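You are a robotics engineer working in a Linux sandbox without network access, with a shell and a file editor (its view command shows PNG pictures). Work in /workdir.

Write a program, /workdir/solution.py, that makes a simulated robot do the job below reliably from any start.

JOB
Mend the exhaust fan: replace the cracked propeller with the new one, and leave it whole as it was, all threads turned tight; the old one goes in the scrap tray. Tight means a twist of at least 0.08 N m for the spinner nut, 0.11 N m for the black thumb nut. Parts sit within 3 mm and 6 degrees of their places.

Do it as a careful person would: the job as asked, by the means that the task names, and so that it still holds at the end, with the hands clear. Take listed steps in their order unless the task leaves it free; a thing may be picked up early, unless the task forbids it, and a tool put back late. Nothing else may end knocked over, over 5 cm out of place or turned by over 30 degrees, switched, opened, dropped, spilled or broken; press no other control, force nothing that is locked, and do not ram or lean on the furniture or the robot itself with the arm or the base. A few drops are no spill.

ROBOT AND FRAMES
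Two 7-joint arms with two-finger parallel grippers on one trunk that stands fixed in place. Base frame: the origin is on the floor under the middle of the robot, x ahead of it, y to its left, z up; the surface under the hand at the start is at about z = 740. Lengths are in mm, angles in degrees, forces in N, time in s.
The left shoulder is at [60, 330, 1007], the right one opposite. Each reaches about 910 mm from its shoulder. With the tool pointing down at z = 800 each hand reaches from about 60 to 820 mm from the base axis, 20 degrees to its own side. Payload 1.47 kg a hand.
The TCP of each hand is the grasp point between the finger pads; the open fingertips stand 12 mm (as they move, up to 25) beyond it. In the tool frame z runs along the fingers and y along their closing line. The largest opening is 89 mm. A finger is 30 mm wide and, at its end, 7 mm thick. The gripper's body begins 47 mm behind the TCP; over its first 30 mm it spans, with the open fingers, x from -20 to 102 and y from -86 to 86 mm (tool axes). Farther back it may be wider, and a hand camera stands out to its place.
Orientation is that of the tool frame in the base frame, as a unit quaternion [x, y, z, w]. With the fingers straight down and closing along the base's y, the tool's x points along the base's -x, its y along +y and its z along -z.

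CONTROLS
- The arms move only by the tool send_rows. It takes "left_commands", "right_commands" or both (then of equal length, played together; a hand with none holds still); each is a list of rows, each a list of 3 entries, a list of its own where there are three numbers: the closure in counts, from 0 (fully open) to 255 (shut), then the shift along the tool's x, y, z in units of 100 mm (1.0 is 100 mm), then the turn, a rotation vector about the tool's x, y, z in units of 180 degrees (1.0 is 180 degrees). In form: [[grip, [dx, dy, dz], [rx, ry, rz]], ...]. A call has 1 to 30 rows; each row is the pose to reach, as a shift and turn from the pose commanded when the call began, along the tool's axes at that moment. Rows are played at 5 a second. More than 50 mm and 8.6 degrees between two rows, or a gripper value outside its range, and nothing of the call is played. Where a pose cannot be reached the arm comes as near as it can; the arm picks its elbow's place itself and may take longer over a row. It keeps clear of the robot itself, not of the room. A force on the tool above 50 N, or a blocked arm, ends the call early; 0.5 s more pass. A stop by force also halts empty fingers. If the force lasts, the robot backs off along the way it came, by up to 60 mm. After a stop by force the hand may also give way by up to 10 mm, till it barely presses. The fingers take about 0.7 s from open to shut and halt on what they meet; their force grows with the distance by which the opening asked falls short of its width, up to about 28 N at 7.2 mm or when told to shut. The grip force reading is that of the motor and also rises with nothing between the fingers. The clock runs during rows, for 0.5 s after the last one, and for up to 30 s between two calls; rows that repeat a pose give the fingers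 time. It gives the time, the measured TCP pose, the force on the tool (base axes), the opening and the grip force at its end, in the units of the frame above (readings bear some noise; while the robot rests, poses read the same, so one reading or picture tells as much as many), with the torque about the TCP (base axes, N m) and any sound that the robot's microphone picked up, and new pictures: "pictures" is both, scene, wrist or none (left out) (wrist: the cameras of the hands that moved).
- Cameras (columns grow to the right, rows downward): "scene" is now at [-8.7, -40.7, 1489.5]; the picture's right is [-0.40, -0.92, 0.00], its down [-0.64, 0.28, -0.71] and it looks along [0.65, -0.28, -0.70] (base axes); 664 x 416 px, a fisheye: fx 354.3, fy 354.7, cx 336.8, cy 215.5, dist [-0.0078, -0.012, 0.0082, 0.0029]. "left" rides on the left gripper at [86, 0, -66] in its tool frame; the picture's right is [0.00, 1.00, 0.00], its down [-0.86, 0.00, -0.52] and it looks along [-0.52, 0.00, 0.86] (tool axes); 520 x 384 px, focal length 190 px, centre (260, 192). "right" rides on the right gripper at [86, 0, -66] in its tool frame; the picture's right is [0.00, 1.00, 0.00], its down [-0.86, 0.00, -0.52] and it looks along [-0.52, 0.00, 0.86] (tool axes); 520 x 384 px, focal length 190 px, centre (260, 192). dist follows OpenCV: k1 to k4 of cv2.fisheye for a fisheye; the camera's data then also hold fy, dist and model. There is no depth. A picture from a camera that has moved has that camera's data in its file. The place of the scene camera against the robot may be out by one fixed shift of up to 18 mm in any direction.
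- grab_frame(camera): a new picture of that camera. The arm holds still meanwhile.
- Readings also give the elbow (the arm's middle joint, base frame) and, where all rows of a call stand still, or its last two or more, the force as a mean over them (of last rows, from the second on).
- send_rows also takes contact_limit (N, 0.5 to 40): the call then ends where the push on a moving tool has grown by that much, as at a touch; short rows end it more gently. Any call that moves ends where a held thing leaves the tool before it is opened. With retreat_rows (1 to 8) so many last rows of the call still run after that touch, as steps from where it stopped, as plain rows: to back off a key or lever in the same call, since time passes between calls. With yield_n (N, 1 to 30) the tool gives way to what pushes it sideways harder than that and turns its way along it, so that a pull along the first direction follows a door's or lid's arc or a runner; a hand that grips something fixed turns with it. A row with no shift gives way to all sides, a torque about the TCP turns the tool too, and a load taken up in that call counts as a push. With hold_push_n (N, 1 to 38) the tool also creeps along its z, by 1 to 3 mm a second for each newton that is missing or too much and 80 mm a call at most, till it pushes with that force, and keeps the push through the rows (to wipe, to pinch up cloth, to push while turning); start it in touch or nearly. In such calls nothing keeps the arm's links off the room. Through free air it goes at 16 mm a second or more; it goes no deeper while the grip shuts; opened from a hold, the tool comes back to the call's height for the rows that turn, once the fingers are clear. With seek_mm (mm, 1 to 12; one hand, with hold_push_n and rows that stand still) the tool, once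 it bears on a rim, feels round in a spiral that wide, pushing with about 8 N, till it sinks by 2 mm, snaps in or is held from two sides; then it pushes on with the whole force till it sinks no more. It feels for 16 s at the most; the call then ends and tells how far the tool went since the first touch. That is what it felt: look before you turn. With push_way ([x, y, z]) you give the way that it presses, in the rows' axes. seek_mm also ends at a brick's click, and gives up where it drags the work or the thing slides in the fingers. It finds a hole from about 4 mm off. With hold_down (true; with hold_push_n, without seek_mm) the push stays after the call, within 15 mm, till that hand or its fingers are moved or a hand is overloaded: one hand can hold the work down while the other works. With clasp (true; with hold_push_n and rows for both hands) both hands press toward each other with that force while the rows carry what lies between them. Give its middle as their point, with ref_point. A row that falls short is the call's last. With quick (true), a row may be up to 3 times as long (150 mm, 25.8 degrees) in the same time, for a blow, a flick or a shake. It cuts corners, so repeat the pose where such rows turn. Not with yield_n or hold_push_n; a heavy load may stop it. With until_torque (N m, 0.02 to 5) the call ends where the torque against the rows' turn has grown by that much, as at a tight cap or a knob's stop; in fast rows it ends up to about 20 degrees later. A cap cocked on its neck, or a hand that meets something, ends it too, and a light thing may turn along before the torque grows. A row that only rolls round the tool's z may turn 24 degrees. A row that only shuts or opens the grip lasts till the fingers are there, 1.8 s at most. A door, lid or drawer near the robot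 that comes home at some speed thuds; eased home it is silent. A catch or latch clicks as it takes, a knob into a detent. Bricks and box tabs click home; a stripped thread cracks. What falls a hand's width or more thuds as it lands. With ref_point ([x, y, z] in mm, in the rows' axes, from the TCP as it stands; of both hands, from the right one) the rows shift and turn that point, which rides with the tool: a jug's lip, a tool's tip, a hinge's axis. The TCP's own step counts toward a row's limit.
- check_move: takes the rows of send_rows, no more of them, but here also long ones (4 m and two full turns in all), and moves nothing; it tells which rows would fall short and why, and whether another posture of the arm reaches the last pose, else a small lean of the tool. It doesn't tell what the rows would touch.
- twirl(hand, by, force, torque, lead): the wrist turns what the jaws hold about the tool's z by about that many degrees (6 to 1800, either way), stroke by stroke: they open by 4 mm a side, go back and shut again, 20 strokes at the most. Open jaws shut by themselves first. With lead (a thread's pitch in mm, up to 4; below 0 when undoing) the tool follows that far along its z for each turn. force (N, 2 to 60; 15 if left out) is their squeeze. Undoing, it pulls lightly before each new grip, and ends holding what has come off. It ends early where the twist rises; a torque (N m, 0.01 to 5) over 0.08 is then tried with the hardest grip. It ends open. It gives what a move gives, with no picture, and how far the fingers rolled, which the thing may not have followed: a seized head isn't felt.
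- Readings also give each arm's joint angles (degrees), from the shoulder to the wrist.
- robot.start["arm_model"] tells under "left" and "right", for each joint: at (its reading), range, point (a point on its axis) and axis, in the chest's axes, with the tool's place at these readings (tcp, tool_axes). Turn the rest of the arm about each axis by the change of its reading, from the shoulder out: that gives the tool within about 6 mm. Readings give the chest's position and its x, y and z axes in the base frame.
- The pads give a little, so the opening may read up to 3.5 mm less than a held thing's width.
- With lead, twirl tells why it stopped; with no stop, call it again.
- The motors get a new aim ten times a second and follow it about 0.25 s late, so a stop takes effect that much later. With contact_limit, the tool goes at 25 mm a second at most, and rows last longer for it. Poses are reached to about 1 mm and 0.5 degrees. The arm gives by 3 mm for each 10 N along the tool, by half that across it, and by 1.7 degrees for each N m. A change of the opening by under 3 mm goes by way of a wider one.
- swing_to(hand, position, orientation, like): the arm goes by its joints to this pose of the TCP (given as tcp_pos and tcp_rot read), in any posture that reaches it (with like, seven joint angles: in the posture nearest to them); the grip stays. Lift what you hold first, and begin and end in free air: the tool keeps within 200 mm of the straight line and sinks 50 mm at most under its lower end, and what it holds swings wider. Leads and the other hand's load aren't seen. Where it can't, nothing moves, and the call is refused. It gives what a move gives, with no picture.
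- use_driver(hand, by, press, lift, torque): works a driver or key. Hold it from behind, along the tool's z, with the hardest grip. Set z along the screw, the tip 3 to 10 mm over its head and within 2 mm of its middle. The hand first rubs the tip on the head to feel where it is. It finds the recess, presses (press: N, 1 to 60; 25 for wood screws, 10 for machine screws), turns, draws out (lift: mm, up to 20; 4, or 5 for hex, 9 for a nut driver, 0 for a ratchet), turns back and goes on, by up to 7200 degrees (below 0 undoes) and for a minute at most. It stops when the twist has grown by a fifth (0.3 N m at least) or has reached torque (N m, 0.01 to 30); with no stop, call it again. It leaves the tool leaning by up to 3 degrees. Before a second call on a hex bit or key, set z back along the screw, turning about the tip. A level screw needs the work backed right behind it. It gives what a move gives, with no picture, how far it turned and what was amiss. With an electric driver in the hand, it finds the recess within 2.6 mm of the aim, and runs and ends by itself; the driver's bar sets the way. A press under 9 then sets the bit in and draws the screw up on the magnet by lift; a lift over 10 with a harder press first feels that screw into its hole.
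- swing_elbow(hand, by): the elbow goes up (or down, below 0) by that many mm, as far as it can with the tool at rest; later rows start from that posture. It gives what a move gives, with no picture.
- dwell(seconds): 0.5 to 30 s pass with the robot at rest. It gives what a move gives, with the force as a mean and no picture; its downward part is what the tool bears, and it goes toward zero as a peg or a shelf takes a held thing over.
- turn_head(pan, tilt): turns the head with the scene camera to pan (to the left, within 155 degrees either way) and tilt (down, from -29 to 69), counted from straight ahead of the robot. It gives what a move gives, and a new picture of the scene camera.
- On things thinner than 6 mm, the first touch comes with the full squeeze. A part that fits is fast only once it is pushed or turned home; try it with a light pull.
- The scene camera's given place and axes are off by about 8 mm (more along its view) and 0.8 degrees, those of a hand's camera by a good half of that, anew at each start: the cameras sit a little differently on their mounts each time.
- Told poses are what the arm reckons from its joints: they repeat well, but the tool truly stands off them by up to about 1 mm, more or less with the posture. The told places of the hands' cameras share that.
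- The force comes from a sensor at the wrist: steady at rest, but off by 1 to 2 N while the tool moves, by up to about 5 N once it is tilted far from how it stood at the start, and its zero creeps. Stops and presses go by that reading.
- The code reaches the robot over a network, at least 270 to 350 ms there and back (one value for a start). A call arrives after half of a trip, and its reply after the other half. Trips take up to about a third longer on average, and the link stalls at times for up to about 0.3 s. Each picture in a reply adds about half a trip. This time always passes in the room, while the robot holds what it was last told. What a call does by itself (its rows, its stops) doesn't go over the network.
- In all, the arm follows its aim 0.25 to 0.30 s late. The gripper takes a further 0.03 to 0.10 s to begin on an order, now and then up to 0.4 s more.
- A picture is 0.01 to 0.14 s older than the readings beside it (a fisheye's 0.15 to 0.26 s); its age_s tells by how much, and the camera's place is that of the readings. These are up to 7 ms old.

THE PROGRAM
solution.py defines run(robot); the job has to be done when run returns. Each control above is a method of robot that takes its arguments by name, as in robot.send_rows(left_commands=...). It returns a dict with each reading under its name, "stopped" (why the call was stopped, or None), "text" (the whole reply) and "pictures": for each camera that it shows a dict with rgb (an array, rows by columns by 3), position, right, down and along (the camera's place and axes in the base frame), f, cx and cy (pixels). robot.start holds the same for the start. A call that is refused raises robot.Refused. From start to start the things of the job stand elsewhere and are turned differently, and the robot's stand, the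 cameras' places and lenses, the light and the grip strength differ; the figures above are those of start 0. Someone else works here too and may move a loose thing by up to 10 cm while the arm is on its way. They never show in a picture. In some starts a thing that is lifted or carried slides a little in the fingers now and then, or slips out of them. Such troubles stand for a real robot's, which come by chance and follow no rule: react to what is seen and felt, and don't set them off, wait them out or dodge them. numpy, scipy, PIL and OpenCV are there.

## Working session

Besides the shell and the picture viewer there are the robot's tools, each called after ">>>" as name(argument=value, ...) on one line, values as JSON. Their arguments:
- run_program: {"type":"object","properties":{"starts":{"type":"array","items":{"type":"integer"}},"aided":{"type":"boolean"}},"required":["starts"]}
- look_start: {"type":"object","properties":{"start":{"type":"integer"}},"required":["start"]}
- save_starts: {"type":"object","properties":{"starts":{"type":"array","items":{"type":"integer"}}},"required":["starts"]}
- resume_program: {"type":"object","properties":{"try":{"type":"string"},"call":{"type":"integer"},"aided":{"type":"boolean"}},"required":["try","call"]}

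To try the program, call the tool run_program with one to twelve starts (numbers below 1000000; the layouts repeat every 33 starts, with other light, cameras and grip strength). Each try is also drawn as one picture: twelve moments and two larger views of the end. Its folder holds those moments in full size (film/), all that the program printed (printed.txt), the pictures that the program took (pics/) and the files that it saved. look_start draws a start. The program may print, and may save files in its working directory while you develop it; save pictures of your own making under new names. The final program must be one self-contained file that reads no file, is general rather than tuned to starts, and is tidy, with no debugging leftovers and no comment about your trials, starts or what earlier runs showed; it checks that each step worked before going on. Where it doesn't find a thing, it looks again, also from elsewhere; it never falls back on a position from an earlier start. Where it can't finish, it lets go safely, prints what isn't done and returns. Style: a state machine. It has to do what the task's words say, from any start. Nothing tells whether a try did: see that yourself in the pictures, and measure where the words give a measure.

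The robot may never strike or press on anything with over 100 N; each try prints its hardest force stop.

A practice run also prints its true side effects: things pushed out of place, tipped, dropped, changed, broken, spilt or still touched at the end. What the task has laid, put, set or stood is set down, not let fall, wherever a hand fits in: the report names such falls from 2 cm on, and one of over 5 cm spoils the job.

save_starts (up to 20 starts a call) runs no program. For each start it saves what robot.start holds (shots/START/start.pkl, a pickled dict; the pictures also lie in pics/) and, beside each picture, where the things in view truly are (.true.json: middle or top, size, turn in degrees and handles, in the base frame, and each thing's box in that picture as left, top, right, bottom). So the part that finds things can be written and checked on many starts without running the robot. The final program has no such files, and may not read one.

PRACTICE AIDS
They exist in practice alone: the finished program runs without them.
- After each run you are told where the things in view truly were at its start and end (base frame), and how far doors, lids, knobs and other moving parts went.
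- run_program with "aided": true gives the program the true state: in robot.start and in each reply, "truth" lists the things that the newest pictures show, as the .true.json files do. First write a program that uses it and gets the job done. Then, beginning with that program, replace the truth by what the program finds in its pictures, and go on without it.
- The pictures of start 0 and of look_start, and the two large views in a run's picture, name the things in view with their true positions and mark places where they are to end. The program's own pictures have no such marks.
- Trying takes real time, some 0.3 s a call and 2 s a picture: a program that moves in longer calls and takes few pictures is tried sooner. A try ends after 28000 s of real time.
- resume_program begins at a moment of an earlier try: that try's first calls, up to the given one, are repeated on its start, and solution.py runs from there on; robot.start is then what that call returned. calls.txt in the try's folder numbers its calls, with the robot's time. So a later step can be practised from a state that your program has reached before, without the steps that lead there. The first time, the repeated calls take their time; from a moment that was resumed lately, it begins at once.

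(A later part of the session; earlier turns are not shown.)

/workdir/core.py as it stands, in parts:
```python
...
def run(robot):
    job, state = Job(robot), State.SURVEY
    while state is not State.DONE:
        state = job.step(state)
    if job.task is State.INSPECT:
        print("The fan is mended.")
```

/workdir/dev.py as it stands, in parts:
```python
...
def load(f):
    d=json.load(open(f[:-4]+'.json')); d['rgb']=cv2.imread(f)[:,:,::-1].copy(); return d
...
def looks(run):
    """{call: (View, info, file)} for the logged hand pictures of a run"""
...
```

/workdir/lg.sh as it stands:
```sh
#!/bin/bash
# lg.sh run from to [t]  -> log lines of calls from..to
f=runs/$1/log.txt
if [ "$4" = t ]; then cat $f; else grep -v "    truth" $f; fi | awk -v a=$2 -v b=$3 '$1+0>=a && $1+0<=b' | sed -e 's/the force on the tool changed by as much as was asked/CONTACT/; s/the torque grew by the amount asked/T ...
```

```bash
cd /workdir; grep -h -i "crack\b\|cracks\|thud\|click\|sound" runs/014_*/log.txt | cut -c1-220 | sed 's/.*\[//' | sort | uniq -c | sort -rn | head; grep -h "check_hold" runs/014_*/log.txt | awk '{$1="";$2="";print}' | sed 's/fit_part.check_hold.//' | sort | awk '{printf "%s; ", $0} END {print ""}' | sed 's/\[[0-9. -]*\])//g' | fold -w 230; cat > t19.py <<'E'
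from dev import *; import core,sys
from core import *
# t19 run:call[:x0,y0,x1,y1] ...
sc=float(sys.argv[1]); cols=int(sys.argv[2]); ims=[]; C={}
for a in sys.argv[3:]:
    run,ks,*crop=a.split(':')
    if run not in C: C[run]=looks(run)
    for k in map(int,ks.split(',')):
        v,i,f=C[run][k]; im=cv2.imread(f)
        if crop:
            c=[int(x) for x in crop[0].split(',')]; im=im[c[1]:c[3],c[0]:c[2]]
        im=cv2.resize(im,None,fx=sc,fy=sc,interpolation=cv2.INTER_CUBIC); cv2.putText(im,f'{run[4:]}:{k}',(4,16),0,0.55,(0,0,255),2); ims.append(im)
H=max(i.shape[0] for i in ims);W=max(i.shape[1] for i in ims)
ims=[np.pad(i,((0,H-i.shape[0]),(0,W-i.shape[1]),(0,0))) for i in ims]
while len(ims)%cols: ims.append(ims[0]*0)
cv2.imwrite('v/a.png',np.vstack([np.hstack(ims[i:i+cols]) for i in range(0,len(ims),cols)]))
E
cp t19.py show.py; python3 show.py 3 4 014_start4:222,260,276,292:210,180,310,280
```

```text
  (guard,  -> [0.51 0.04];   (guard,  -> [0.90 1.02];   (guard,  -> [0.96 0.56];   (guard,  -> [1.06 0.72];   (guard,  -> [-0.15 0.23];   (guard,  -> [0.97 0.75];   (guard,  -> [0.39 0.09];   (guard,  -> [0.64 0.78];   (guard,  ->
 [0.09 -0.05];   (guard,  -> [2.26 2.52];   (guard,  -> [0.60 0.85];   (guard,  -> [0.79 1.03];   (new propeller,  -> [0.25 -0.25];   (new propeller,  -> [0.00 0.00];   (new propeller,  -> [-0.25 -0.25];   (new propeller,  -> [0.2
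5 0.00];   (new propeller,  -> [0.00 -0.25];   (new propeller,  -> [0.00 0.00];   (new propeller,  -> [0.50 0.50];   (new propeller,  -> [-0.25 -0.50];   (new propeller,  -> [-0.50 0.00];   (new propeller,  -> [0.50 0.25];   (new 
propeller,  -> [-0.25 0.00];   (spinner nut,  -> [0.08 0.05];   (spinner nut,  -> [0.66 -0.07];   (spinner nut,  -> [0.14 -0.41];   (spinner nut,  -> [-0.02 0.05];   (spinner nut,  -> [0.45 -0.19];   (spinner nut,  -> [-0.13 -0.13
];   (spinner nut,  -> [-0.49 0.18];   (spinner nut,  -> [0.09 0.11];   (spinner nut,  -> [-0.04 0.02];   (spinner nut,  -> [-0.19 -0.04];   (spinner nut,  -> [0.18 -0.03];   (thumb nut,  -> [0.25 -0.50];   (thumb nut,  -> [0.00 0
.00];   (thumb nut,  -> [-0.50 0.25];   (thumb nut,  -> [0.25 -0.25];   (thumb nut,  -> [-0.25 -0.25];   (thumb nut,  -> [-0.75 0.00];   (thumb nut,  -> [-1.25 0.00];   (thumb nut,  -> [0.50 0.00];   (thumb nut,  -> [-0.25 0.00]; 
  (thumb nut,  -> [-0.50 0.25];   (thumb nut,  -> [-0.25 -0.25];   (thumb nut,  -> [0.00 7.50];   (thumb nut,  -> [0.00 7.25];   (thumb nut,  -> [-5.50 -4.75];   (thumb nut,  -> [1.00 6.75];   (thumb nut,  -> [-0.75 -8.00];   (thu
mb nut,  -> [-2.00 8.75];   (thumb nut,  -> [-0.25 0.25];   (thumb nut,  -> [0.75 0.25];   (thumb nut,  -> [-0.75 -0.25];   (thumb nut,  -> [-2.25 7.50];   (thumb nut,  -> [-4.50 -6.25];   (thumb nut,  -> [-2.00 7.25];   (thumb nu
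t,  -> [-5.25 -6.00];   (thumb nut,  -> [-1.00 7.25];   (thumb nut,  -> [-5.75 -5.25];   (thumb nut,  -> [-1.75 -7.50];   (thumb nut,  -> [0.50 7.25];   (thumb nut,  -> [-5.50 -5.75];   (thumb nut,  -> [0.25 8.00];   (thumb nut,  
-> [-1.00 -7.50];   (thumb nut,  -> [-5.00 5.50];   (thumb nut,  -> [-4.50 -6.00];   (thumb nut,  -> [-1.75 7.25];   (thumb nut,  -> [-0.50 8.50];   (thumb nut,  -> [-5.75 -5.75]; 
```

View /workdir/v/a.png

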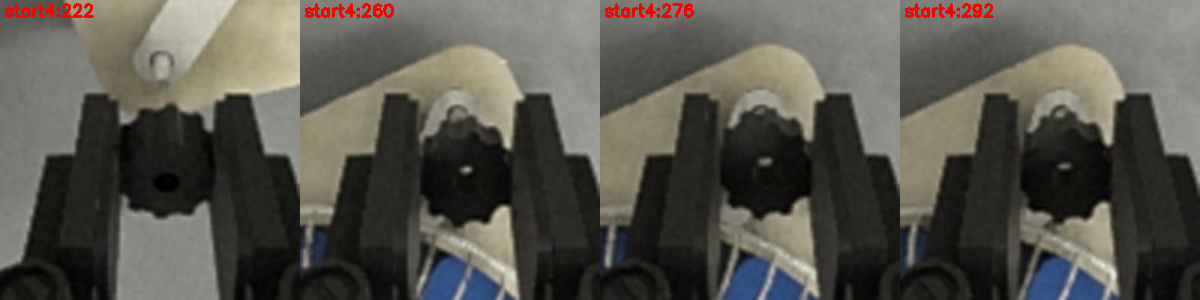

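```bash
cd /workdir; grep -n "TROUBLE" runs/014_start3/log.txt runs/014_start14/log.txt runs/014_start13/log.txt runs/014_start11/log.txt | cut -c1-150; c=$(grep "left the fingers" runs/014_start3/log.txt | tail -1 | awk '{print $1}'); ./lg.sh 014_start3 $((c-3)) $((c+14)) t | sed 's/new [^;]*;//; s/guard [^;]*;//; s/old [^;]*;//; s/tray [^;]*;//' | cut -c1-200
```

```text
runs/014_start3/log.txt:62:  33  114.7 TROUBLE set_down Trouble('the thumb nut has left the fingers')
runs/014_start3/log.txt:427: 258  825.0 TROUBLE offer Trouble('the thumb nut has shifted in the fingers')
runs/014_start3/log.txt:464: 274  869.5 TROUBLE offer Trouble('the thumb nut has shifted in the fingers')
runs/014_start3/log.txt:473: 277  878.0 TROUBLE set_down Trouble('the thumb nut has left the fingers')
runs/014_start3/log.txt:505: 290  913.0 TROUBLE grasp Trouble('the fingers do not have the thumb nut')
runs/014_start3/log.txt:547: 311  985.6 TROUBLE start_thread Trouble('the fingers do not have the thumb nut')
runs/014_start3/log.txt:562: 319 1006.9 TROUBLE grasp Trouble('the fingers do not have the thumb nut')
runs/014_start3/log.txt:577: 327 1029.1 TROUBLE grasp Trouble('the fingers do not have the thumb nut')
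runs/014_start3/log.txt:592: 335 1050.7 TROUBLE grasp Trouble('the fingers do not have the thumb nut')
runs/014_start14/log.txt:336: 205  658.9 TROUBLE offer Trouble('the guard has shifted in the fingers')
runs/014_start14/log.txt:467: 284  890.2 TROUBLE offer Trouble('the thumb nut has shifted in the fingers')
runs/014_start14/log.txt:502: 300  934.7 TROUBLE offer Trouble('the thumb nut has left the fingers')
runs/014_start14/log.txt:537: 315  977.2 TROUBLE grasp Trouble('the fingers do not have the thumb nut')
runs/014_start14/log.txt:557: 324 1000.8 TROUBLE grasp Trouble('the fingers do not have the thumb nut')
runs/014_start14/log.txt:577: 333 1024.2 TROUBLE grasp Trouble('the fingers do not have the thumb nut')
runs/014_start14/log.txt:597: 342 1047.7 TROUBLE grasp Trouble('the fingers do not have the thumb nut')
runs/014_start14/log.txt:617: 351 1071.0 TROUBLE grasp Trouble('the fingers do not have the thumb nut')
runs/014_start14/log.txt:637: 360 1094.4 TROUBLE grasp Trouble('the fingers do not have the thumb nut')
runs/014_start13/log.txt:327: 200  646.8 TROUBLE grasp Trouble('the fingers do not have the guard')
runs/014_start13/log.txt:445: 269  840.3 TROUBLE offer Trouble('the thumb nut has shifted in the fingers')
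runs/014_start13/log.txt:497: 290  897.7 TROUBLE offer Trouble('the thumb nut has shifted in the fingers')
runs/014_start11/log.txt:186: 124  418.5 TROUBLE set_down Trouble('the spinner nut has left the fingers')
runs/014_start11/log.txt:264: 155  508.0 TROUBLE scrap Trouble('the cracked propeller has left the fingers')
runs/014_start11/log.txt:300: 169  550.4 TROUBLE grasp Trouble('the fingers do not have the cracked propeller')
runs/014_start11/log.txt:327: 180  581.2 TROUBLE pick Trouble('the cracked propeller has left the fingers')
runs/014_start11/log.txt:363: 194  622.9 TROUBLE grasp Trouble('the right hand did not get there: stopped in row 3 (right hand): the held thing left t
runs/014_start11/log.txt:389: 204  651.6 TROUBLE grasp Trouble('the fingers do not have the cracked propeller')
runs/014_start11/log.txt:415: 214  680.3 TROUBLE grasp Trouble('the fingers do not have the cracked propeller')
runs/014_start11/log.txt:441: 224  710.1 TROUBLE grasp Trouble('the fingers do not have the cracked propeller')
runs/014_start11/log.txt:466: 233  737.8 TROUBLE grasp Trouble('the fingers met something over the cracked propeller')
 274  869.5     truth   spin 598 92 801 y130.0; nut 513 178 810 y-56.0; nut 684 7 843 y-42.0 TILT1;   fan 598 92 7
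 274  869.5   look l n21 <[684.7 6.3 839.7] 152.4 22> e[0.3 0.1 -0.4] F[-0.7 -0.2 -0.2] Tz0.012 w20.0 J1/7=12/12 
 274  869.5     find_fan(([598.9 92.7 802.0] 134.65)) -> ([599.21 92.82 802.00] 134.62)
 274  869.5     fit_part[check_hold](thumb nut, [684.7 6.3 834.6]) -> [-2.00 8.75]
 274  869.5 TROUBLE offer Trouble('the thumb nut has shifted in the fingers')
 274  869.5 RECOVER 
 275  871.2   move l n3 <[684.4 6.2 850.4] 152.5 22> e[0.1 0.0 0.4] F[-0.7 -0.4 -0.4] Tz0.023 w20.0 J1/7=12/12 
 276  872.5     truth   spin 598 92 801 y130.0; nut 513 178 810 y-56.0; nut 684 7 853 y-42.0;   fan 598 92 776 y-9
 276  872.5 turn_head 
 276  872.5     free_place(([599.2 92.8 802.0] 134.62), [339.2 162.8 802.0], 130, (([716.1 -206.0 744.0],96),([715.5 -206.0 744.0],134.90)), f) -> [344.21 157.82 740.00]
 276  872.5     free_place(([599.2 92.8 802.0] 134.62), [339.2 162.8 802.0], 22, (([716.1 -206.0 744.0],96),([715.5 -206.0 744.0],134.90),([344.2 157.8 740.0],150)), f) -> [289.21 -52.18 740.00]
 276  872.5 SET_DOWN left [289.2 -52.2 740.0] Place.TABLE
 277  878.0   move l n20 <[289.2 -52.7 775.9] 121.1 22> e[0.0 -0.5 0.8] F[-0.5 -0.1 0.3] Tz0.012 w0.0 J1/7=30/26 ['row 20: the held thing left the tool']
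 277  878.0 TROUBLE set_down Trouble('the thumb nut has left the fingers')
 277  878.0 RECOVER 
 278  879.9   set_grip l n3 <[289.2 -52.7 775.9] 121.0 22> e[0.0 -0.0 0.0] F[-0.9 -0.1 0.3] Tz0.044 w30.8 J1/7=30/26 
 278  879.9 RETRIEVE thumb nut1
 279  883.0   move l n11 <[325.5 128.3 935.0] 149.5 13> e[0.0 -0.1 0.0] F[-0.4 -0.4 -0.3] Tz0.001 w30.8 J1/7=11/-9 
 280  884.6 swing_to
 280  884.6 LOCATE right thumb nut1
 281  889.3     truth   spin 598 92 801 y130.0; nut 513 178 810 y-56.0; nut 303 -20 750 y-148.0 TILT90;   fan 598 
 281  889.3   look r n19 <[285.9 -40.5 824.6] 224.3 0> e[-1.4 -0.2 -0.4] F[-0.6 -0.1 0.2] Tz-0.010 w42.8 J1/7=20/2 
 282  892.0     truth   spin 598 92 801 y130.0; nut 513 178 810 y-56.0; nut 303 -20 750 y-148.0 TILT90;   fan 598 
 282  892.0   look r n8 <[356.4 -112.7 824.8] 224.2 0> e[-0.4 -0.5 -0.2] F[-0.4 -0.1 0.0] Tz-0.010 w42.8 J1/7=13/-12 
 282  892.0     find_part(thumb nut, [358.3 -42.4 740.0], 40, ([513.8 179.4 804.0])) -> None
 282  892.0     find_part(thumb nut, [358.3 -42.4 740.0], 150, ([513.8 179.4 804.0])) -> ([303.77 -20.83 744.85] 0.00)
 283  895.3     truth   spin 598 92 801 y130.0; nut 513 178 810 y-56.0; nut 303 -20 750 y-148.0 TILT90;   fan 598 
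 283  895.3   look r n10 <[233.1 -29.1 829.6] 231.8 0> e[-0.1 -0.7 -0.2] F[-0.2 -0.1 0.1] Tz-0.010 w42.8 J1/7=26/-2 
 284  898.0     truth   spin 598 92 801 y130.0; nut 513 178 810 y-56.0; nut 303 -20 750 y-148.0 TILT90;   fan 598 
 284  898.0   look r n8 <[311.8 -90.6 829.6] 231.8 0> e[-0.0 -0.4 -0.2] F[-0.4 -0.2 -0.1] Tz-0.010 w42.8 J1/7=19/-15 
 284  898.0     find_part(thumb nut, [303.8 -20.8 744.8], 40, ([513.8 179.4 804.0])) -> ([303.49 -20.21 745.21] 0.00)
 284  898.0 PICK right thumb nut1
 284  898.0 LOCATE right thumb nut1
 285  900.7     truth   spin 598 92 801 y130.0; nut 513 178 810 y-56.0; nut 303 -20 750 y-148.0 TILT90;   fan 598 
 285  900.7   look r n8 <[232.6 -28.0 829.7] 231.8 0> e[-0.3 -0.2 -0.5] F[-0.2 -0.2 0.1] Tz-0.010 w42.8 J1/7=26/-1 
 286  903.4     truth   spin 598 92 801 y130.0; nut 513 178 810 y-56.0; nut 303 -20 750 y-148.0 TILT90;   fan 598 
 286  903.4   look r n8 <[312.1 -89.4 830.4] 231.8 0> e[0.5 0.2 0.2] F[-0.4 0.2 0.1] Tz-0.010 w42.8 J1/7=20/-15 
 286  903.4     find_part(thumb nut, [303.5 -20.2 745.2], 40, ([513.8 179.4 804.0])) -> ([302.87 -19.37 743.72] 0.00)
 287  906.4     truth   spin 598 92 801 y130.0; nut 513 178 810 y-56.0; nut 303 -20 750 y-148.0 TILT90;   fan 598 
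 287  906.4   look r n8 <[302.4 -18.7 778.1] 232.0 0> e[-0.5 0.7 0.4] F[-0.3 -0.1 0.0] Tz-0.010 w31.6 J1/7=21/3 
 287  906.4     fit_part[pick](thumb nut, [302.9 -19.4 743.7]) -> [-0.56 -0.94]
 287  906.4 GRASP right thumb nut [302.6 -19.8 743.7] <[302.9 -19.4 745.2] 232.0 0>
 288  908.0   move r n3 <[302.6 -19.8 777.1] 231.8 0> e[0.0 0.0 -0.6] F[-0.3 0.0 -0.1] Tz-0.010 w31.6 J1/7=21/3 
 289  911.4   feel r n12 <[302.4 -20.1 745.0] 232.0 0> e[-0.2 -0.3 -0.2] F[-0.4 -0.1 0.1] Tz-0.020 w31.6 J1/7=22/8 
 290  913.0   set_grip r n3 <[302.4 -20.2 745.0] 231.8 0> e[-0.2 -0.4 -0.2] F[-0.5 -0.3 0.2] Tz-0.010 w12.4 J1/7=22/8 
 290  913.0 TROUBLE grasp Trouble('the fingers do not have the thumb nut')
 290  913.0 RECOVER 
 291  914.7   set_grip r n3 <[302.4 -20.1 745.1] 231.8 0> e[-0.2 -0.3 -0.1] F[-0.5 -0.2 -0.1] Tz-0.010 w31.6 J1/7=22/8 
 291  914.7 RETRIEVE thumb nut1
 291  914.7 LOCATE right thumb nut1
```

```bash
cd /workdir; cat > tl.sh <<'E'
#!/bin/bash
# tl.sh run from to name -> log with truth for one name only
W=400 ./lg.sh $1 $2 $3 t | python3 -c "
import sys,re
n='$4'.split(',')
last=None
for l in sys.stdin:
    l=l.rstrip()
    if '    truth' in l:
        h,t=l.split('truth'); s='; '.join(x.strip() for x in t.split(';') if x.strip().split(' ')[0] in n)
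        if s!=last: print(h+'T '+s)
        last=s
    elif not re.search('free_place|turn_head|swing_to',l): print(re.sub(r' J1/7=\S+| e\[.*?\]','',l)[:${W:-170}])
"
E
chmod +x tl.sh; ./tl.sh 014_start14 299 316 nut; echo; ./tl.sh 014_start3 291 312 nut | grep -v "look r\|look l"; echo; ./tl.sh 014_start13 194 203 guard
```

```text
 299  930.4   move l n4 <[281.1 -167.7 770.6] 113.8 22> F[0.9 -0.3 -1.0] Tz-0.063 w20.5
 299  930.4 OFFER left f 54.00
 300  934.7     T nut 485 -42 750 y-25.0 TILT90
 300  934.7   look l n24 <[616.2 -38.1 852.6] 143.5 22> F[1.0 -0.3 0.1] Tz-0.052 w0.0 ['row 18: the held thing left the tool']
 300  934.7 TROUBLE offer Trouble('the thumb nut has left the fingers')
 300  934.7 RECOVER
 301  936.8   set_grip l n3 <[615.7 -36.9 851.7] 143.5 22> F[0.4 -0.1 -0.4] Tz-0.031 w30.8
 301  936.8 RETRIEVE thumb nut1
 302  939.6   move l n10 <[520.2 138.3 933.8] 163.4 13> F[-0.1 -0.1 -0.1] Tz-0.010 w30.8
 303  941.2 LOCATE right thumb nut1
 304  946.7   look r n19 <[488.8 -39.0 853.3] 208.7 0> F[-0.3 0.1 0.9] Tz0.010 w42.6
 305  949.3   look r n8 <[531.5 -129.6 823.9] 208.7 0> F[-0.4 -0.3 0.8] Tz0.000 w42.6
 305  949.3     find_part(thumb nut, [551.1 -63.4 740.0], 40, ([556.0 175.3 804.0])) -> None
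 305  949.3     find_part(thumb nut, [551.1 -63.4 740.0], 150, ([556.0 175.3 804.0])) -> ([485.73 -42.19 744.54] 0.00)
 306  952.6   look r n10 <[417.0 -27.2 828.7] 214.2 0> F[-0.3 0.1 0.8] Tz0.010 w42.6
 307  955.3   look r n8 <[477.6 -106.5 859.3] 214.1 0> F[-0.5 -0.1 0.9] Tz0.000 w42.6
 307  955.3     find_part(thumb nut, [485.7 -42.2 744.5], 40, ([556.0 175.3 804.0])) -> ([483.93 -44.96 740.00] 0.00)
 308  958.0   move r n8 <[439.1 -223.7 934.5] 195.7 0> F[-0.3 0.1 1.0] Tz0.010 w42.6
 309  960.2 NUTS_ON
 309  960.2 PICK left thumb nut1 22.00
 309  960.2 LOCATE left thumb nut1
 310  965.0     T nut 555 175 810 y94.0; nut 485 -42 750 y-25.0 TILT90
 310  965.0   look l n20 <[484.3 21.0 855.7] 138.5 0> F[-0.1 -0.1 0.0] Tz-0.010 w30.8
 311  967.7     T nut 485 -42 750 y-25.0 TILT90
 311  967.7   look l n8 <[413.6 -49.3 825.5] 138.5 0> F[-0.2 0.1 -0.3] Tz0.000 w30.8
 311  967.7     find_part(thumb nut, [483.9 -45.0 740.0], 40, ([556.0 175.3 804.0])) -> ([484.72 -42.90 743.12] 0.00)
 312  970.8   look l n10 <[484.5 -42.6 776.3] 138.6 22> F[0.8 -0.2 -0.4] Tz-0.052 w30.8
 312  970.8     fit_part[pick](thumb nut, [484.7 -42.9 743.1]) -> [0.44 0.15]
 312  970.8 GRASP left thumb nut [484.9 -42.8 743.1] <[484.7 -42.9 748.2] 138.7 22>
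 313  972.5   move l n3 <[484.5 -43.7 777.8] 138.6 22> F[0.5 -0.3 -0.6] Tz-0.030 w30.8
 314  975.5   feel l n11 <[485.0 -43.1 748.3] 138.8 22> F[0.5 -0.4 -0.5] Tz-0.030 w30.8
 315  977.2   set_grip l n3 <[485.0 -43.2 748.4] 138.6 22> F[0.5 -0.2 -0.5] Tz-0.031 w12.2
 315  977.2 TROUBLE grasp Trouble('the fingers do not have the thumb nut')
 315  977.2 RECOVER
 316  978.9   set_grip l n3 <[485.0 -43.1 748.4] 138.8 22> F[0.6 -0.1 -0.5] Tz-0.051 w31.5

 291  914.7   set_grip r n3 <[302.4 -20.1 745.1] 231.8 0> F[-0.5 -0.2 -0.1] Tz-0.010 w31.6
 291  914.7 RETRIEVE thumb nut1
 291  914.7 LOCATE right thumb nut1
 292  917.4     T nut 513 178 810 y-56.0; nut 303 -20 750 y-128.0 TILT90
 293  920.0     find_part(thumb nut, [302.6 -19.8 743.7], 40, ([513.8 179.4 804.0])) -> ([302.81 -20.83 740.00] 0.00)
 294  922.9   move r n8 <[338.4 -213.7 934.8] 206.6 0> F[-0.5 -0.4 -0.3] Tz-0.010 w31.6
 295  925.1 NUTS_ON
 295  925.1 PICK left thumb nut1 22.00
 295  925.1 LOCATE left thumb nut1
 297  932.2     find_part(thumb nut, [302.8 -20.8 740.0], 40, ([513.8 179.4 804.0])) -> ([302.89 -19.50 740.00] 0.00)
 298  935.0     fit_part[pick](thumb nut, [302.9 -19.5 740.0]) -> [0.50 0.22]
 298  935.0 GRASP left thumb nut [303.1 -19.4 740.0] <[302.9 -19.5 745.1] 124.8 22>
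 299  936.7   move l n3 <[303.0 -19.5 774.1] 124.5 22> F[-0.8 0.2 0.0] Tz0.012 w30.8
 300  939.7   feel l n11 <[303.0 -19.3 745.7] 124.5 22> F[-0.4 0.2 -0.1] Tz0.001 w30.8
 301  941.4   set_grip l n3 <[303.0 -19.3 745.7] 124.5 22> F[-0.6 0.2 0.0] Tz0.002 w22.8
 302  943.0   move l n4 <[303.1 -19.6 770.7] 124.5 22> F[-1.0 -0.7 -0.2] Tz0.045 w22.8
 302  943.0 OFFER left f 54.00
 303  948.0     T nut 513 178 810 y-56.0; nut 685 5 845 y-96.0 TILT89
 303  948.0     find_fan(([599.2 92.8 802.0] 134.62)) -> ([599.13 93.03 802.00] 134.75)
 303  948.0     fit_part[check_hold](thumb nut, [684.7 5.3 834.8]) -> [-0.75 -8.00]
 304  951.1   move l n10 <[684.7 6.8 826.1] 206.6 22> F[-0.7 -0.6 -0.1] Tz-0.009 w22.8
 305  953.6   feel l n12 <[685.0 6.6 818.2] 206.6 22> F[-0.4 -0.5 0.2] Tz-0.019 w22.8 ["row 8: CONTACT
 306  971.1   seek l n3 <[675.9 15.5 812.0] 206.0 22> F[-3.7 0.7 6.0] Tz-0.049 w20.0 ['the left tool went since the first touch: [-9.1, 9.2, -5.6]']
 306  971.1 START_THREAD left thumb nut1 -0.10
 307  975.5   tugs l n17 <[676.8 16.7 812.5] 98.1 22> F[-0.6 -0.2 0.1] Tz0.023 w20.0
 308  977.0   move l n3 <[676.5 16.8 809.3] 98.1 22> F[-0.9 0.1 0.3] Tz0.024 w20.0
 309  979.6   turn_freely l n8 <[678.0 16.5 811.7] 206.1 22> F[2.4 -0.4 1.4] Tz-0.063 w30.8
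 310  981.3   set_grip l n3 <[676.2 14.1 812.0] 206.0 22> F[-0.8 -2.0 2.9] Tz-0.024 w12.0
 311  985.6   tugs l n17 <[676.5 19.0 811.6] 98.3 22> F[-0.3 2.6 0.0] Tz0.040 w12.0
 311  985.6 TROUBLE start_thread Trouble('the fingers do not have the thumb nut')
 311  985.6 RECOVER
 312  987.3   set_grip l n3 <[676.3 16.7 808.7] 98.3 22> F[-0.8 -0.3 0.0] Tz0.034 w31.6

 194  630.3   move l n5 <[597.7 90.1 853.2] 267.6 0> F[0.9 -0.1 -0.2] Tz0.010 w32.8
 194  630.3 GUARD_ON
 194  630.3 PICK left guard 0.00 f
 194  630.3 LOCATE left guard
 195  634.6     T guard 339 149 755 y-90.0
 195  634.6   look l n17 <[277.4 155.9 883.5] 225.5 0> F[1.2 0.1 -0.2] Tz0.020 w32.8
 196  637.2   look l n8 <[349.0 86.8 883.9] 225.4 0> F[1.1 0.2 0.0] Tz0.020 w32.8
 196  637.2     fit_tabs([339.5 150.4 745.3]) -> ([340.14 149.27 745.32] 135.54)
 196  637.2     find_part(guard, [338.1 148.8 740.0], 40, ()) -> ([339.51 150.43 745.32] 135.54)
 197  640.3   look l n10 <[339.5 150.6 797.1] 225.5 0> F[1.1 -0.1 -0.2] Tz0.020 w44.9
 197  640.3     fit_part[pick](guard, [339.5 150.4 745.3]) -> [1.95 1.39]
 197  640.3 GRASP left guard [340.5 151.1 745.3] <[339.5 150.4 766.3] 225.5 0>
 198  641.9   move l n3 <[340.8 151.2 797.5] 225.5 0> F[1.0 -0.1 -0.2] Tz0.030 w44.9
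 199  645.0   feel l n11 <[339.9 151.4 766.5] 225.5 0> F[1.0 0.1 -0.3] Tz0.020 w44.9
 200  646.8   set_grip l n3 <[341.2 150.3 769.0] 226.0 0> F[1.2 0.0 5.0] Tz0.010 w0.0
 200  646.8 TROUBLE grasp Trouble('the fingers do not have the guard')
 200  646.8 RECOVER
 201  648.5   set_grip l n3 <[341.9 150.3 769.6] 226.0 0> F[0.5 -0.3 7.1] Tz0.010 w31.2
 202  651.1   move l n9 <[355.1 250.3 935.5] 212.4 0> F[1.1 -0.1 0.0] Tz0.020 w30.8
 203  653.2 GUARD_ON
 203  653.2 PICK left guard 0.00 f
 203  653.2 LOCATE left guard
```

```bash
cd /workdir; ./tl.sh 014_start11 121 131 spin; echo;  ./tl.sh 014_start11 151 182 old | grep -v "look r\|look l\|blade_yaw"; echo; ./tl.sh 014_start3 30 40 nut;  ./tl.sh 014_start14 198 232 guard,fan | grep -v "look r\|look l\|blade_yaw"
```

```text
 121  410.1   tugs l n15 <[648.1 89.9 806.8] 276.9 0> F[0.0 -0.1 -0.1] Tz0.010 w22.7
 122  411.9   feel l n4 <[648.2 89.9 815.6] 276.9 0> F[0.1 0.0 0.0] Tz-0.010 w22.7
 123  413.2     T spin 648 90 822 y131.0
 123  413.2 SET_DOWN left [392.8 349.7 740.0] Place.TABLE
 124  418.5   move l n19 <[392.9 349.8 773.3] 183.6 0> F[0.1 0.0 0.3] Tz0.010 w0.0 ['row 19: the held thing left the tool']
 124  418.5 TROUBLE set_down Trouble('the spinner nut has left the fingers')
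 124  418.5 RECOVER
 125  420.5   set_grip l n3 <[392.9 349.8 773.3] 183.6 0> F[-0.1 -0.1 0.2] Tz0.010 w30.7
 125  420.5 RETRIEVE spinner nut
 125  420.5 LOCATE left spinner nut
 126  422.5     T spin 406 344 748 y14.0 TILT180
 126  422.5   look l n6 <[398.2 353.8 826.8] 175.5 0> F[-0.1 -0.1 0.0] Tz0.010 w30.7
 127  425.3   look l n8 <[390.0 254.7 826.4] 175.5 0> F[-0.1 -0.2 -0.1] Tz0.000 w30.7
 127  425.3     find_part(spinner nut, [441.8 300.0 740.0], 40, ()) -> None
 127  425.3     find_part(spinner nut, [441.8 300.0 740.0], 150, ()) -> ([406.68 344.82 747.26] 0.00)
 128  428.6   look l n10 <[356.8 393.0 833.7] 182.3 0> F[0.2 0.0 0.2] Tz0.000 w30.7
 129  431.2   look l n8 <[362.0 293.0 834.1] 182.3 0> F[0.0 0.1 0.0] Tz-0.000 w30.7
 129  431.2     find_part(spinner nut, [406.7 344.8 747.3], 40, ()) -> None
 129  431.2     find_part(spinner nut, [406.7 344.8 747.3], 150, ()) -> None
 130  434.0   look l n7 <[412.0 345.7 813.6] 182.3 0> F[-0.1 0.0 0.2] Tz0.010 w30.7
 130  434.0     find_part(spinner nut, [406.7 344.8 747.3], 40, ()) -> None
 130  434.0     find_part(spinner nut, [406.7 344.8 747.3], 40, ()) -> ([406.46 344.80 747.02] 0.00)
 130  434.0 PICK left spinner nut
 130  434.0 LOCATE left spinner nut
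 131  436.5   look l n7 <[357.0 392.8 833.2] 182.3 0> F[-0.1 -0.2 0.0] Tz0.010 w30.7

 151  496.1   move r n3 <[647.6 89.7 850.2] 215.6 12> F[0.2 0.4 0.2] Tz-0.000 w42.4
 152  500.8   feel r n19 <[647.6 89.7 786.9] 215.6 12> F[0.2 -0.1 0.3] Tz0.020 w42.4
 153  502.5   set_grip r n3 <[647.7 89.8 787.3] 215.6 12> F[-0.1 0.0 0.3] Tz0.010 w31.7
 154  505.6   feel r n11 <[647.4 90.3 832.9] 215.7 12> F[0.1 -0.3 0.0] Tz0.011 w31.7
 155  508.0     T old 665 67 797 y-105.0 TILT25
 155  508.0 TROUBLE scrap Trouble('the cracked propeller has left the fingers')
 155  508.0 RECOVER
 156  510.1   set_grip r n3 <[688.8 -2.7 866.6] 207.5 12> F[0.0 -0.2 0.2] Tz0.020 w30.7
 156  510.1 RETRIEVE cracked propeller
 157  513.0   move r n10 <[564.3 -162.6 934.6] 191.4 7> F[0.0 0.0 0.2] Tz0.010 w30.7
 158  515.0 LOCATE left cracked propeller
 160  522.5     find_part(cracked propeller, [658.1 66.5 740.0], 40, ()) -> ([661.69 71.48 782.82] -12.63)
 161  525.4   move l n9 <[512.2 182.7 934.7] 170.8 0> F[-0.1 0.5 0.4] Tz0.000 w33.6
 162  527.1 SCRAP
 163  531.8     spot_tray([766.4 -179.6 744.0], 130, 0.55) -> ([766.45 -182.64 744.00] 0.00)
 163  531.8     fit_tray(([766.4 -182.6 744.0] 0.00)) -> ([766.38 -179.84 744.00] 4.05)
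 163  531.8     find_tray([766.4 -179.6 744.0], 130) -> ([766.38 -179.84 744.00] 4.05)
 163  531.8 PICK right cracked propeller 12.00
 163  531.8 LOCATE right cracked propeller
 165  538.9     find_part(cracked propeller, [661.7 71.5 782.8], 40, ()) -> ([661.48 72.14 783.11] -8.77)
 166  543.3     fit_part[pick](cracked propeller, [661.5 72.1 783.1]) -> [0.25 -0.25]
 166  543.3 GRASP right cracked propeller [661.6 72.0 783.1] <[661.5 72.1 803.6] 153.8 12>
 167  545.0   move r n3 <[661.7 72.0 830.8] 153.8 12> F[-0.2 0.0 -0.1] Tz0.020 w41.9
 168  548.2   feel r n11 <[661.7 72.2 805.2] 153.9 12> F[-0.2 0.1 1.7] Tz0.010 w41.9
 169  550.4   set_grip r n3 <[663.3 71.2 810.0] 153.7 12> F[-1.0 -2.0 8.0] Tz0.015 w0.0
 169  550.4 TROUBLE grasp Trouble('the fingers do not have the cracked propeller')
 169  550.4 RECOVER
 170  552.1   set_grip r n3 <[660.1 74.0 807.6] 153.7 12> F[-4.2 0.0 6.0] Tz-0.006 w32.0
 171  555.2   move r n11 <[548.5 -117.4 934.6] 159.4 7> F[0.3 -0.1 -0.1] Tz0.010 w30.7
 172  557.3 SCRAP
 173  562.0     T old 664 72 795 y-97.0 TILT25
 173  562.0     spot_tray([766.4 -179.8 744.0], 130, 0.55) -> ([766.38 -182.84 744.00] 0.00)
 173  562.0     fit_tray(([766.4 -182.8 744.0] 0.00)) -> ([766.11 -179.72 744.00] 4.17)
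 173  562.0     find_tray([766.4 -179.8 744.0], 130) -> ([766.11 -179.72 744.00] 4.17)
 173  562.0 PICK right cracked propeller 12.00
 173  562.0 LOCATE right cracked propeller
 175  569.0     find_part(cracked propeller, [661.6 72.0 783.1], 40, ()) -> ([660.26 76.82 781.41] -0.37)
 176  572.8     fit_part[pick](cracked propeller, [660.3 76.8 781.4]) -> [0.25 -0.25]
 176  572.8 GRASP right cracked propeller [660.4 76.7 781.4] <[660.3 76.8 801.9] 154.1 12>
 177  574.5   move r n3 <[660.2 77.0 829.3] 154.1 12> F[-0.4 -0.1 -0.4] Tz0.021 w41.9
 178  577.6   feel r n11 <[661.2 76.2 802.4] 154.1 12> F[-0.4 0.0 0.1] Tz0.020 w41.9
 179  579.5   set_grip r n3 <[661.0 77.2 805.5] 154.5 12> F[-3.0 -1.2 4.4] Tz0.166 w28.5
 180  581.2   move r n4 <[661.0 76.8 819.3] 154.1 12> F[-0.3 -0.4 0.9] Tz0.021 w0.0 ['row 4: the held thing left the tool']
 180  581.2 TROUBLE pick Trouble('the cracked propeller has left the fingers')
 180  581.2 RECOVER
 181  583.1   set_grip r n3 <[660.6 76.5 817.9] 154.2 12> F[-0.2 0.1 -0.1] Tz0.010 w30.7
 181  583.1 RETRIEVE cracked propeller
 182  586.4   move r n11 <[548.1 -114.7 933.9] 159.6 7> F[-0.2 -0.2 -0.1] Tz0.010 w30.7

  30  108.0   tugs l n15 <[513.4 177.0 814.5] 280.3 0> F[0.1 0.3 0.0] Tz-0.000 w20.4
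  31  109.7   feel l n4 <[513.4 176.9 822.0] 280.2 0> F[0.3 0.2 0.1] Tz-0.000 w20.4
  32  111.0     T nut 513 177 827 y133.0; nut 685 5 810 y-90.0
  32  111.0 SET_DOWN left [259.1 -40.3 740.0] Place.TABLE
  33  114.7   move l n25 <[395.1 76.0 798.0] 205.3 0> F[0.0 -0.2 0.1] Tz0.000 w0.0 ['row 14: the held thing left the tool']
  33  114.7 TROUBLE set_down Trouble('the thumb nut has left the fingers')
  33  114.7 RECOVER
  34  116.5   set_grip l n3 <[396.5 77.4 797.8] 205.5 0> F[0.0 0.0 0.3] Tz0.000 w30.8
  34  116.5 RETRIEVE thumb nut0
  34  116.5 LOCATE left thumb nut0
  35  119.6     T nut 447 117 746 y106.0; nut 685 5 810 y-90.0
  35  119.6   look l n11 <[434.7 185.0 854.9] 151.8 0> F[0.1 0.3 0.7] Tz-0.000 w30.8
  36  122.3   look l n8 <[382.1 99.2 825.5] 151.8 0> F[0.0 0.1 0.6] Tz-0.000 w30.8
  36  122.3     find_part(thumb nut, [448.3 120.9 740.0], 40, ([684.6 3.2 804.0])) -> ([446.36 116.67 740.00] 0.00)
  37  125.0   move l n8 <[380.9 219.6 935.0] 168.3 0> F[0.0 0.0 0.2] Tz0.000 w30.8
  38  126.8 NUTS_OFF
  39  132.5   look l n24 <[684.4 3.0 849.9] 152.4 22> F[-0.1 0.2 0.8] Tz-0.001 w30.8
  39  132.5     find_fan(([599.1 89.7 802.0] 134.68)) -> ([599.76 91.83 802.00] 134.66)
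  39  132.5 UNSCREW left thumb nut1
  40  134.5   turn_freely l n5 <[684.7 3.5 849.8] 98.6 22> F[0.2 -0.1 0.4] Tz-0.011 w30.8
  40  134.5 GRASP left thumb nut [685.2 5.3 804.0] <[684.6 3.2 850.0] 98.6 22>
 198  640.2     T guard 394 159 755 y-89.0; fan 649 90 776 y-90.0
 199  642.8     fit_tabs([395.2 159.2 743.7]) -> ([395.00 158.53 743.69] 135.21)
 199  642.8     find_part(guard, [393.9 159.2 740.0], 40, ()) -> ([395.24 159.20 743.69] 135.21)
 200  646.1     fit_part[pick](guard, [395.2 159.2 743.7]) -> [0.23 1.29]
 200  646.1 GRASP left guard [395.4 159.8 743.7] <[395.2 159.2 764.7] 225.2 0>
 201  647.7   move l n3 <[395.5 160.1 795.5] 225.0 0> F[-0.1 0.2 -0.5] Tz0.010 w44.8
 202  650.9   feel l n11 <[395.2 160.2 764.8] 225.0 0> F[-0.1 0.2 -0.5] Tz0.010 w44.8
 203  652.8   set_grip l n3 <[395.1 160.3 764.9] 225.0 0> F[0.4 0.0 -0.6] Tz0.010 w33.8
 204  654.4   move l n4 <[394.9 160.5 790.2] 225.0 0> F[0.0 0.1 -1.2] Tz0.000 w33.8
 204  654.4 OFFER left f
 205  658.9     T guard 648 89 847 y-89.0; fan 649 90 776 y-90.0
 205  658.9     find_fan(([649.0 90.1 802.0] 135.29)) -> ([648.83 90.32 802.00] 135.18)
 205  658.9     fit_part[check_hold](guard, [648.8 90.4 835.4]) -> [2.26 2.52]
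 205  658.9 TROUBLE offer Trouble('the guard has shifted in the fingers')
 205  658.9 RECOVER
 206  660.5   move l n3 <[649.3 90.5 865.9] 225.5 0> F[-0.3 0.1 -1.7] Tz-0.000 w33.8
 207  661.9     T guard 648 89 856 y-89.0; fan 649 90 776 y-90.0
 207  661.9 SET_DOWN left [393.8 165.3 740.0] Place.TABLE
 208  666.4   move l n17 <[393.9 165.6 791.0] 225.5 0> F[0.1 0.0 -0.9] Tz0.010 w33.8
 209  669.4   feel l n17 <[394.3 165.3 764.8] 225.5 0> F[0.1 0.0 -0.9] Tz0.000 w33.8 ["row 11: CONTACT
 210  671.1   set_grip l n3 <[393.6 165.5 765.0] 225.5 0> F[-0.1 -0.1 -0.5] Tz0.010 w44.8
 211  673.0     T guard 393 164 755 y-89.0; fan 649 90 776 y-90.0
 211  673.0     fit_part[set_down](guard, [393.8 165.3 740.0]) -> [-0.86 -1.32]
 212  675.6   move l n8 <[388.5 259.8 934.7] 211.9 0> F[0.2 0.1 -0.3] Tz-0.000 w44.8
 213  677.6 GUARD_ON
 213  677.6 PICK left guard 0.00 f
 213  677.6 LOCATE left guard
 215  683.7     fit_tabs([391.9 164.0 740.0]) -> ([392.57 164.00 740.00] 135.73)
 215  683.7     find_part(guard, [393.0 164.0 740.0], 40, ()) -> ([391.90 164.04 740.00] 135.73)
 216  686.8     fit_part[pick](guard, [391.9 164.0 740.0]) -> [1.16 0.44]
 216  686.8 GRASP left guard [392.5 164.3 740.0] <[391.9 164.0 761.0] 225.7 0>
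 217  688.4   move l n3 <[392.1 164.1 791.9] 225.8 0> F[-0.1 0.2 -0.3] Tz-0.000 w44.8
 218  691.5   feel l n11 <[392.7 163.9 761.4] 225.8 0> F[0.1 0.1 -0.2] Tz-0.000 w44.8
 219  693.3   set_grip l n3 <[392.9 164.0 760.3] 225.8 0> F[-0.1 0.1 -0.4] Tz0.010 w33.8
 220  695.0   move l n4 <[392.7 163.9 786.1] 225.8 0> F[-0.1 0.0 -1.3] Tz-0.000 w33.8
 220  695.0 OFFER left f
 221  699.5     T guard 649 91 851 y-90.0; fan 649 90 776 y-90.0
 221  699.5     find_fan(([648.8 90.3 802.0] 135.18)) -> ([648.85 90.31 802.00] 135.10)
 221  699.5     fit_part[check_hold](guard, [648.5 90.6 835.3]) -> [0.09 -0.05]
 221  699.5     fit_tabs([648.5 90.6 835.3]) -> ([648.53 90.25 835.30] 135.22)
 222  701.2   move l n4 <[649.2 90.0 843.0] 225.2 0> F[0.0 0.2 -1.0] Tz-0.010 w33.8
 223  704.5   feel l n12 <[649.2 90.3 825.9] 225.2 0> F[0.0 0.0 -1.1] Tz0.000 w33.8
 224  706.6   feel l n8 <[649.4 90.0 822.6] 225.2 0> F[0.0 0.2 0.2] Tz0.010 w33.8 ["row 6: CONTACT
 225  708.3   set_grip l n3 <[649.4 90.0 822.6] 225.2 0> F[0.0 0.2 -0.5] Tz-0.000 w44.8
 226  710.2     T guard 650 90 817 y-90.0; fan 649 90 776 y-90.0
 226  710.2 NUTS_ON
 226  710.2 PICK left thumb nut0 0.00
 226  710.2 LOCATE left thumb nut0
 228  717.2     find_part(thumb nut, [310.4 -41.0 740.0], 40, ([380.2 -52.1 740.0])) -> ([310.06 -41.15 740.00] 0.00)
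 229  720.0     fit_part[pick](thumb nut, [310.1 -41.1 740.0]) -> [-0.04 0.08]
 229  720.0 GRASP left thumb nut [310.0 -41.1 740.0] <[310.1 -41.1 741.5] 124.0 0>
 230  721.7   move l n3 <[310.1 -41.2 773.7] 123.9 0> F[-0.1 0.1 -0.2] Tz0.000 w31.9
 231  724.9   feel l n12 <[310.1 -41.3 741.1] 123.9 0> F[0.0 0.1 -0.3] Tz0.000 w31.9
 232  726.6   set_grip l n3 <[310.1 -41.3 741.1] 123.9 0> F[-0.2 -0.2 -0.4] Tz-0.010 w20.5
```

```bash
cd /workdir; python3 - <<'E'
from dev import *
A=looks('014_start11')
for k in (129,160):
    for t in A[k][1]['truth']:
        if t.get('tilt'): print(k,t)
A=looks('014_start3')
for t in A[284][1]['truth']:
    if t.get('tilt'): print(t)
s=pickle.load(open('shots/0/start.pkl','rb'))
m=s['arm_model']['left']
print(m if not isinstance(m,dict) else json.dumps(m)[:1800])
E
python3 show.py 2.5 4 014_start3:283,284,286:160,100,360,240 014_start3:287:160,120,360,260 014_start11:128,129,130:160,100,360,240 014_start14:312:160,120,360,260
```

```text
129 {'name': 'spinner nut', 'centre': [406.0, 344.0, 748.0], 'size': [23.0, 23.0, 16.0], 'yaw': 14.0, 'tilt': 180, 'foot_top_z': [740.0, 756.0]}
129 {'name': 'red cross screwdriver', 'centre': [500.0, -534.0, 811.0], 'size': [24.0, 24.0, 131.0], 'yaw': -90.0, 'tilt': 1, 'foot_top_z': [746.0, 877.0]}
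129 {'name': 'worm shaft', 'centre': [690.0, -591.0, 759.0], 'size': [12.0, 84.0, 12.0], 'yaw': -90.0, 'tilt': 11, 'foot_top_z': [752.0, 766.0]}
160 {'name': 'spinner nut', 'centre': [283.0, -1.0, 748.0], 'size': [23.0, 23.0, 16.0], 'yaw': -44.0, 'tilt': 180, 'foot_top_z': [740.0, 756.0]}
160 {'name': 'cracked propeller', 'centre': [665.0, 67.0, 797.0], 'size': [150.0, 150.0, 26.0], 'yaw': -105.0, 'tilt': 25, 'foot_top_z': [739.0, 854.0]}
160 {'name': 'red cross screwdriver', 'centre': [500.0, -534.0, 811.0], 'size': [24.0, 24.0, 131.0], 'yaw': -90.0, 'tilt': 1, 'foot_top_z': [746.0, 877.0]}
{'name': 'black thumb nut', 'centre': [303.0, -20.0, 750.0], 'size': [21.0, 21.0, 12.0], 'yaw': -148.0, 'tilt': 90, 'foot_top_z': [738.0, 762.0]}
{"at": [51.7, -27.83, -16.43, 117.96, -7.57, 88.91, -142.74], "range": [[-175.0, 175.0], [-116.0, 118.0], [-175.0, 175.0], [-3.0, 181.0], [-175.0, 175.0], [-95.0, 178.0], [-175.0, 175.0]], "point": [[60.0, 330.0, 0.0], [60.0, 330.0, 0.0], [-24.8, 437.3, 259.1], [14.5, 411.6, 282.6], [294.5, 211.7, 352.9], [294.5, 211.7, 352.9], [355.0, 165.7, 255.9]], "axis": [[0.0, 0.0, -1.0], [0.7848, 0.6198, 0.0], [0.2893, -0.3664, -0.8843], [0.5977, 0.7908, -0.1321], [-0.7961, 0.6049, 0.0192], [0.605, 0.7962, -0.0003], [0.0003, 0.0001, 1.0]], "slides": [false, false, false, false, false, false, false], "tcp": [354.9, 165.7, 106.1], "tool_axes": [[-1.0, -0.0005, 0.0003], [-0.0005, 1.0, -0.0001], [-0.0003, -0.0001, -1.0]]}
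```

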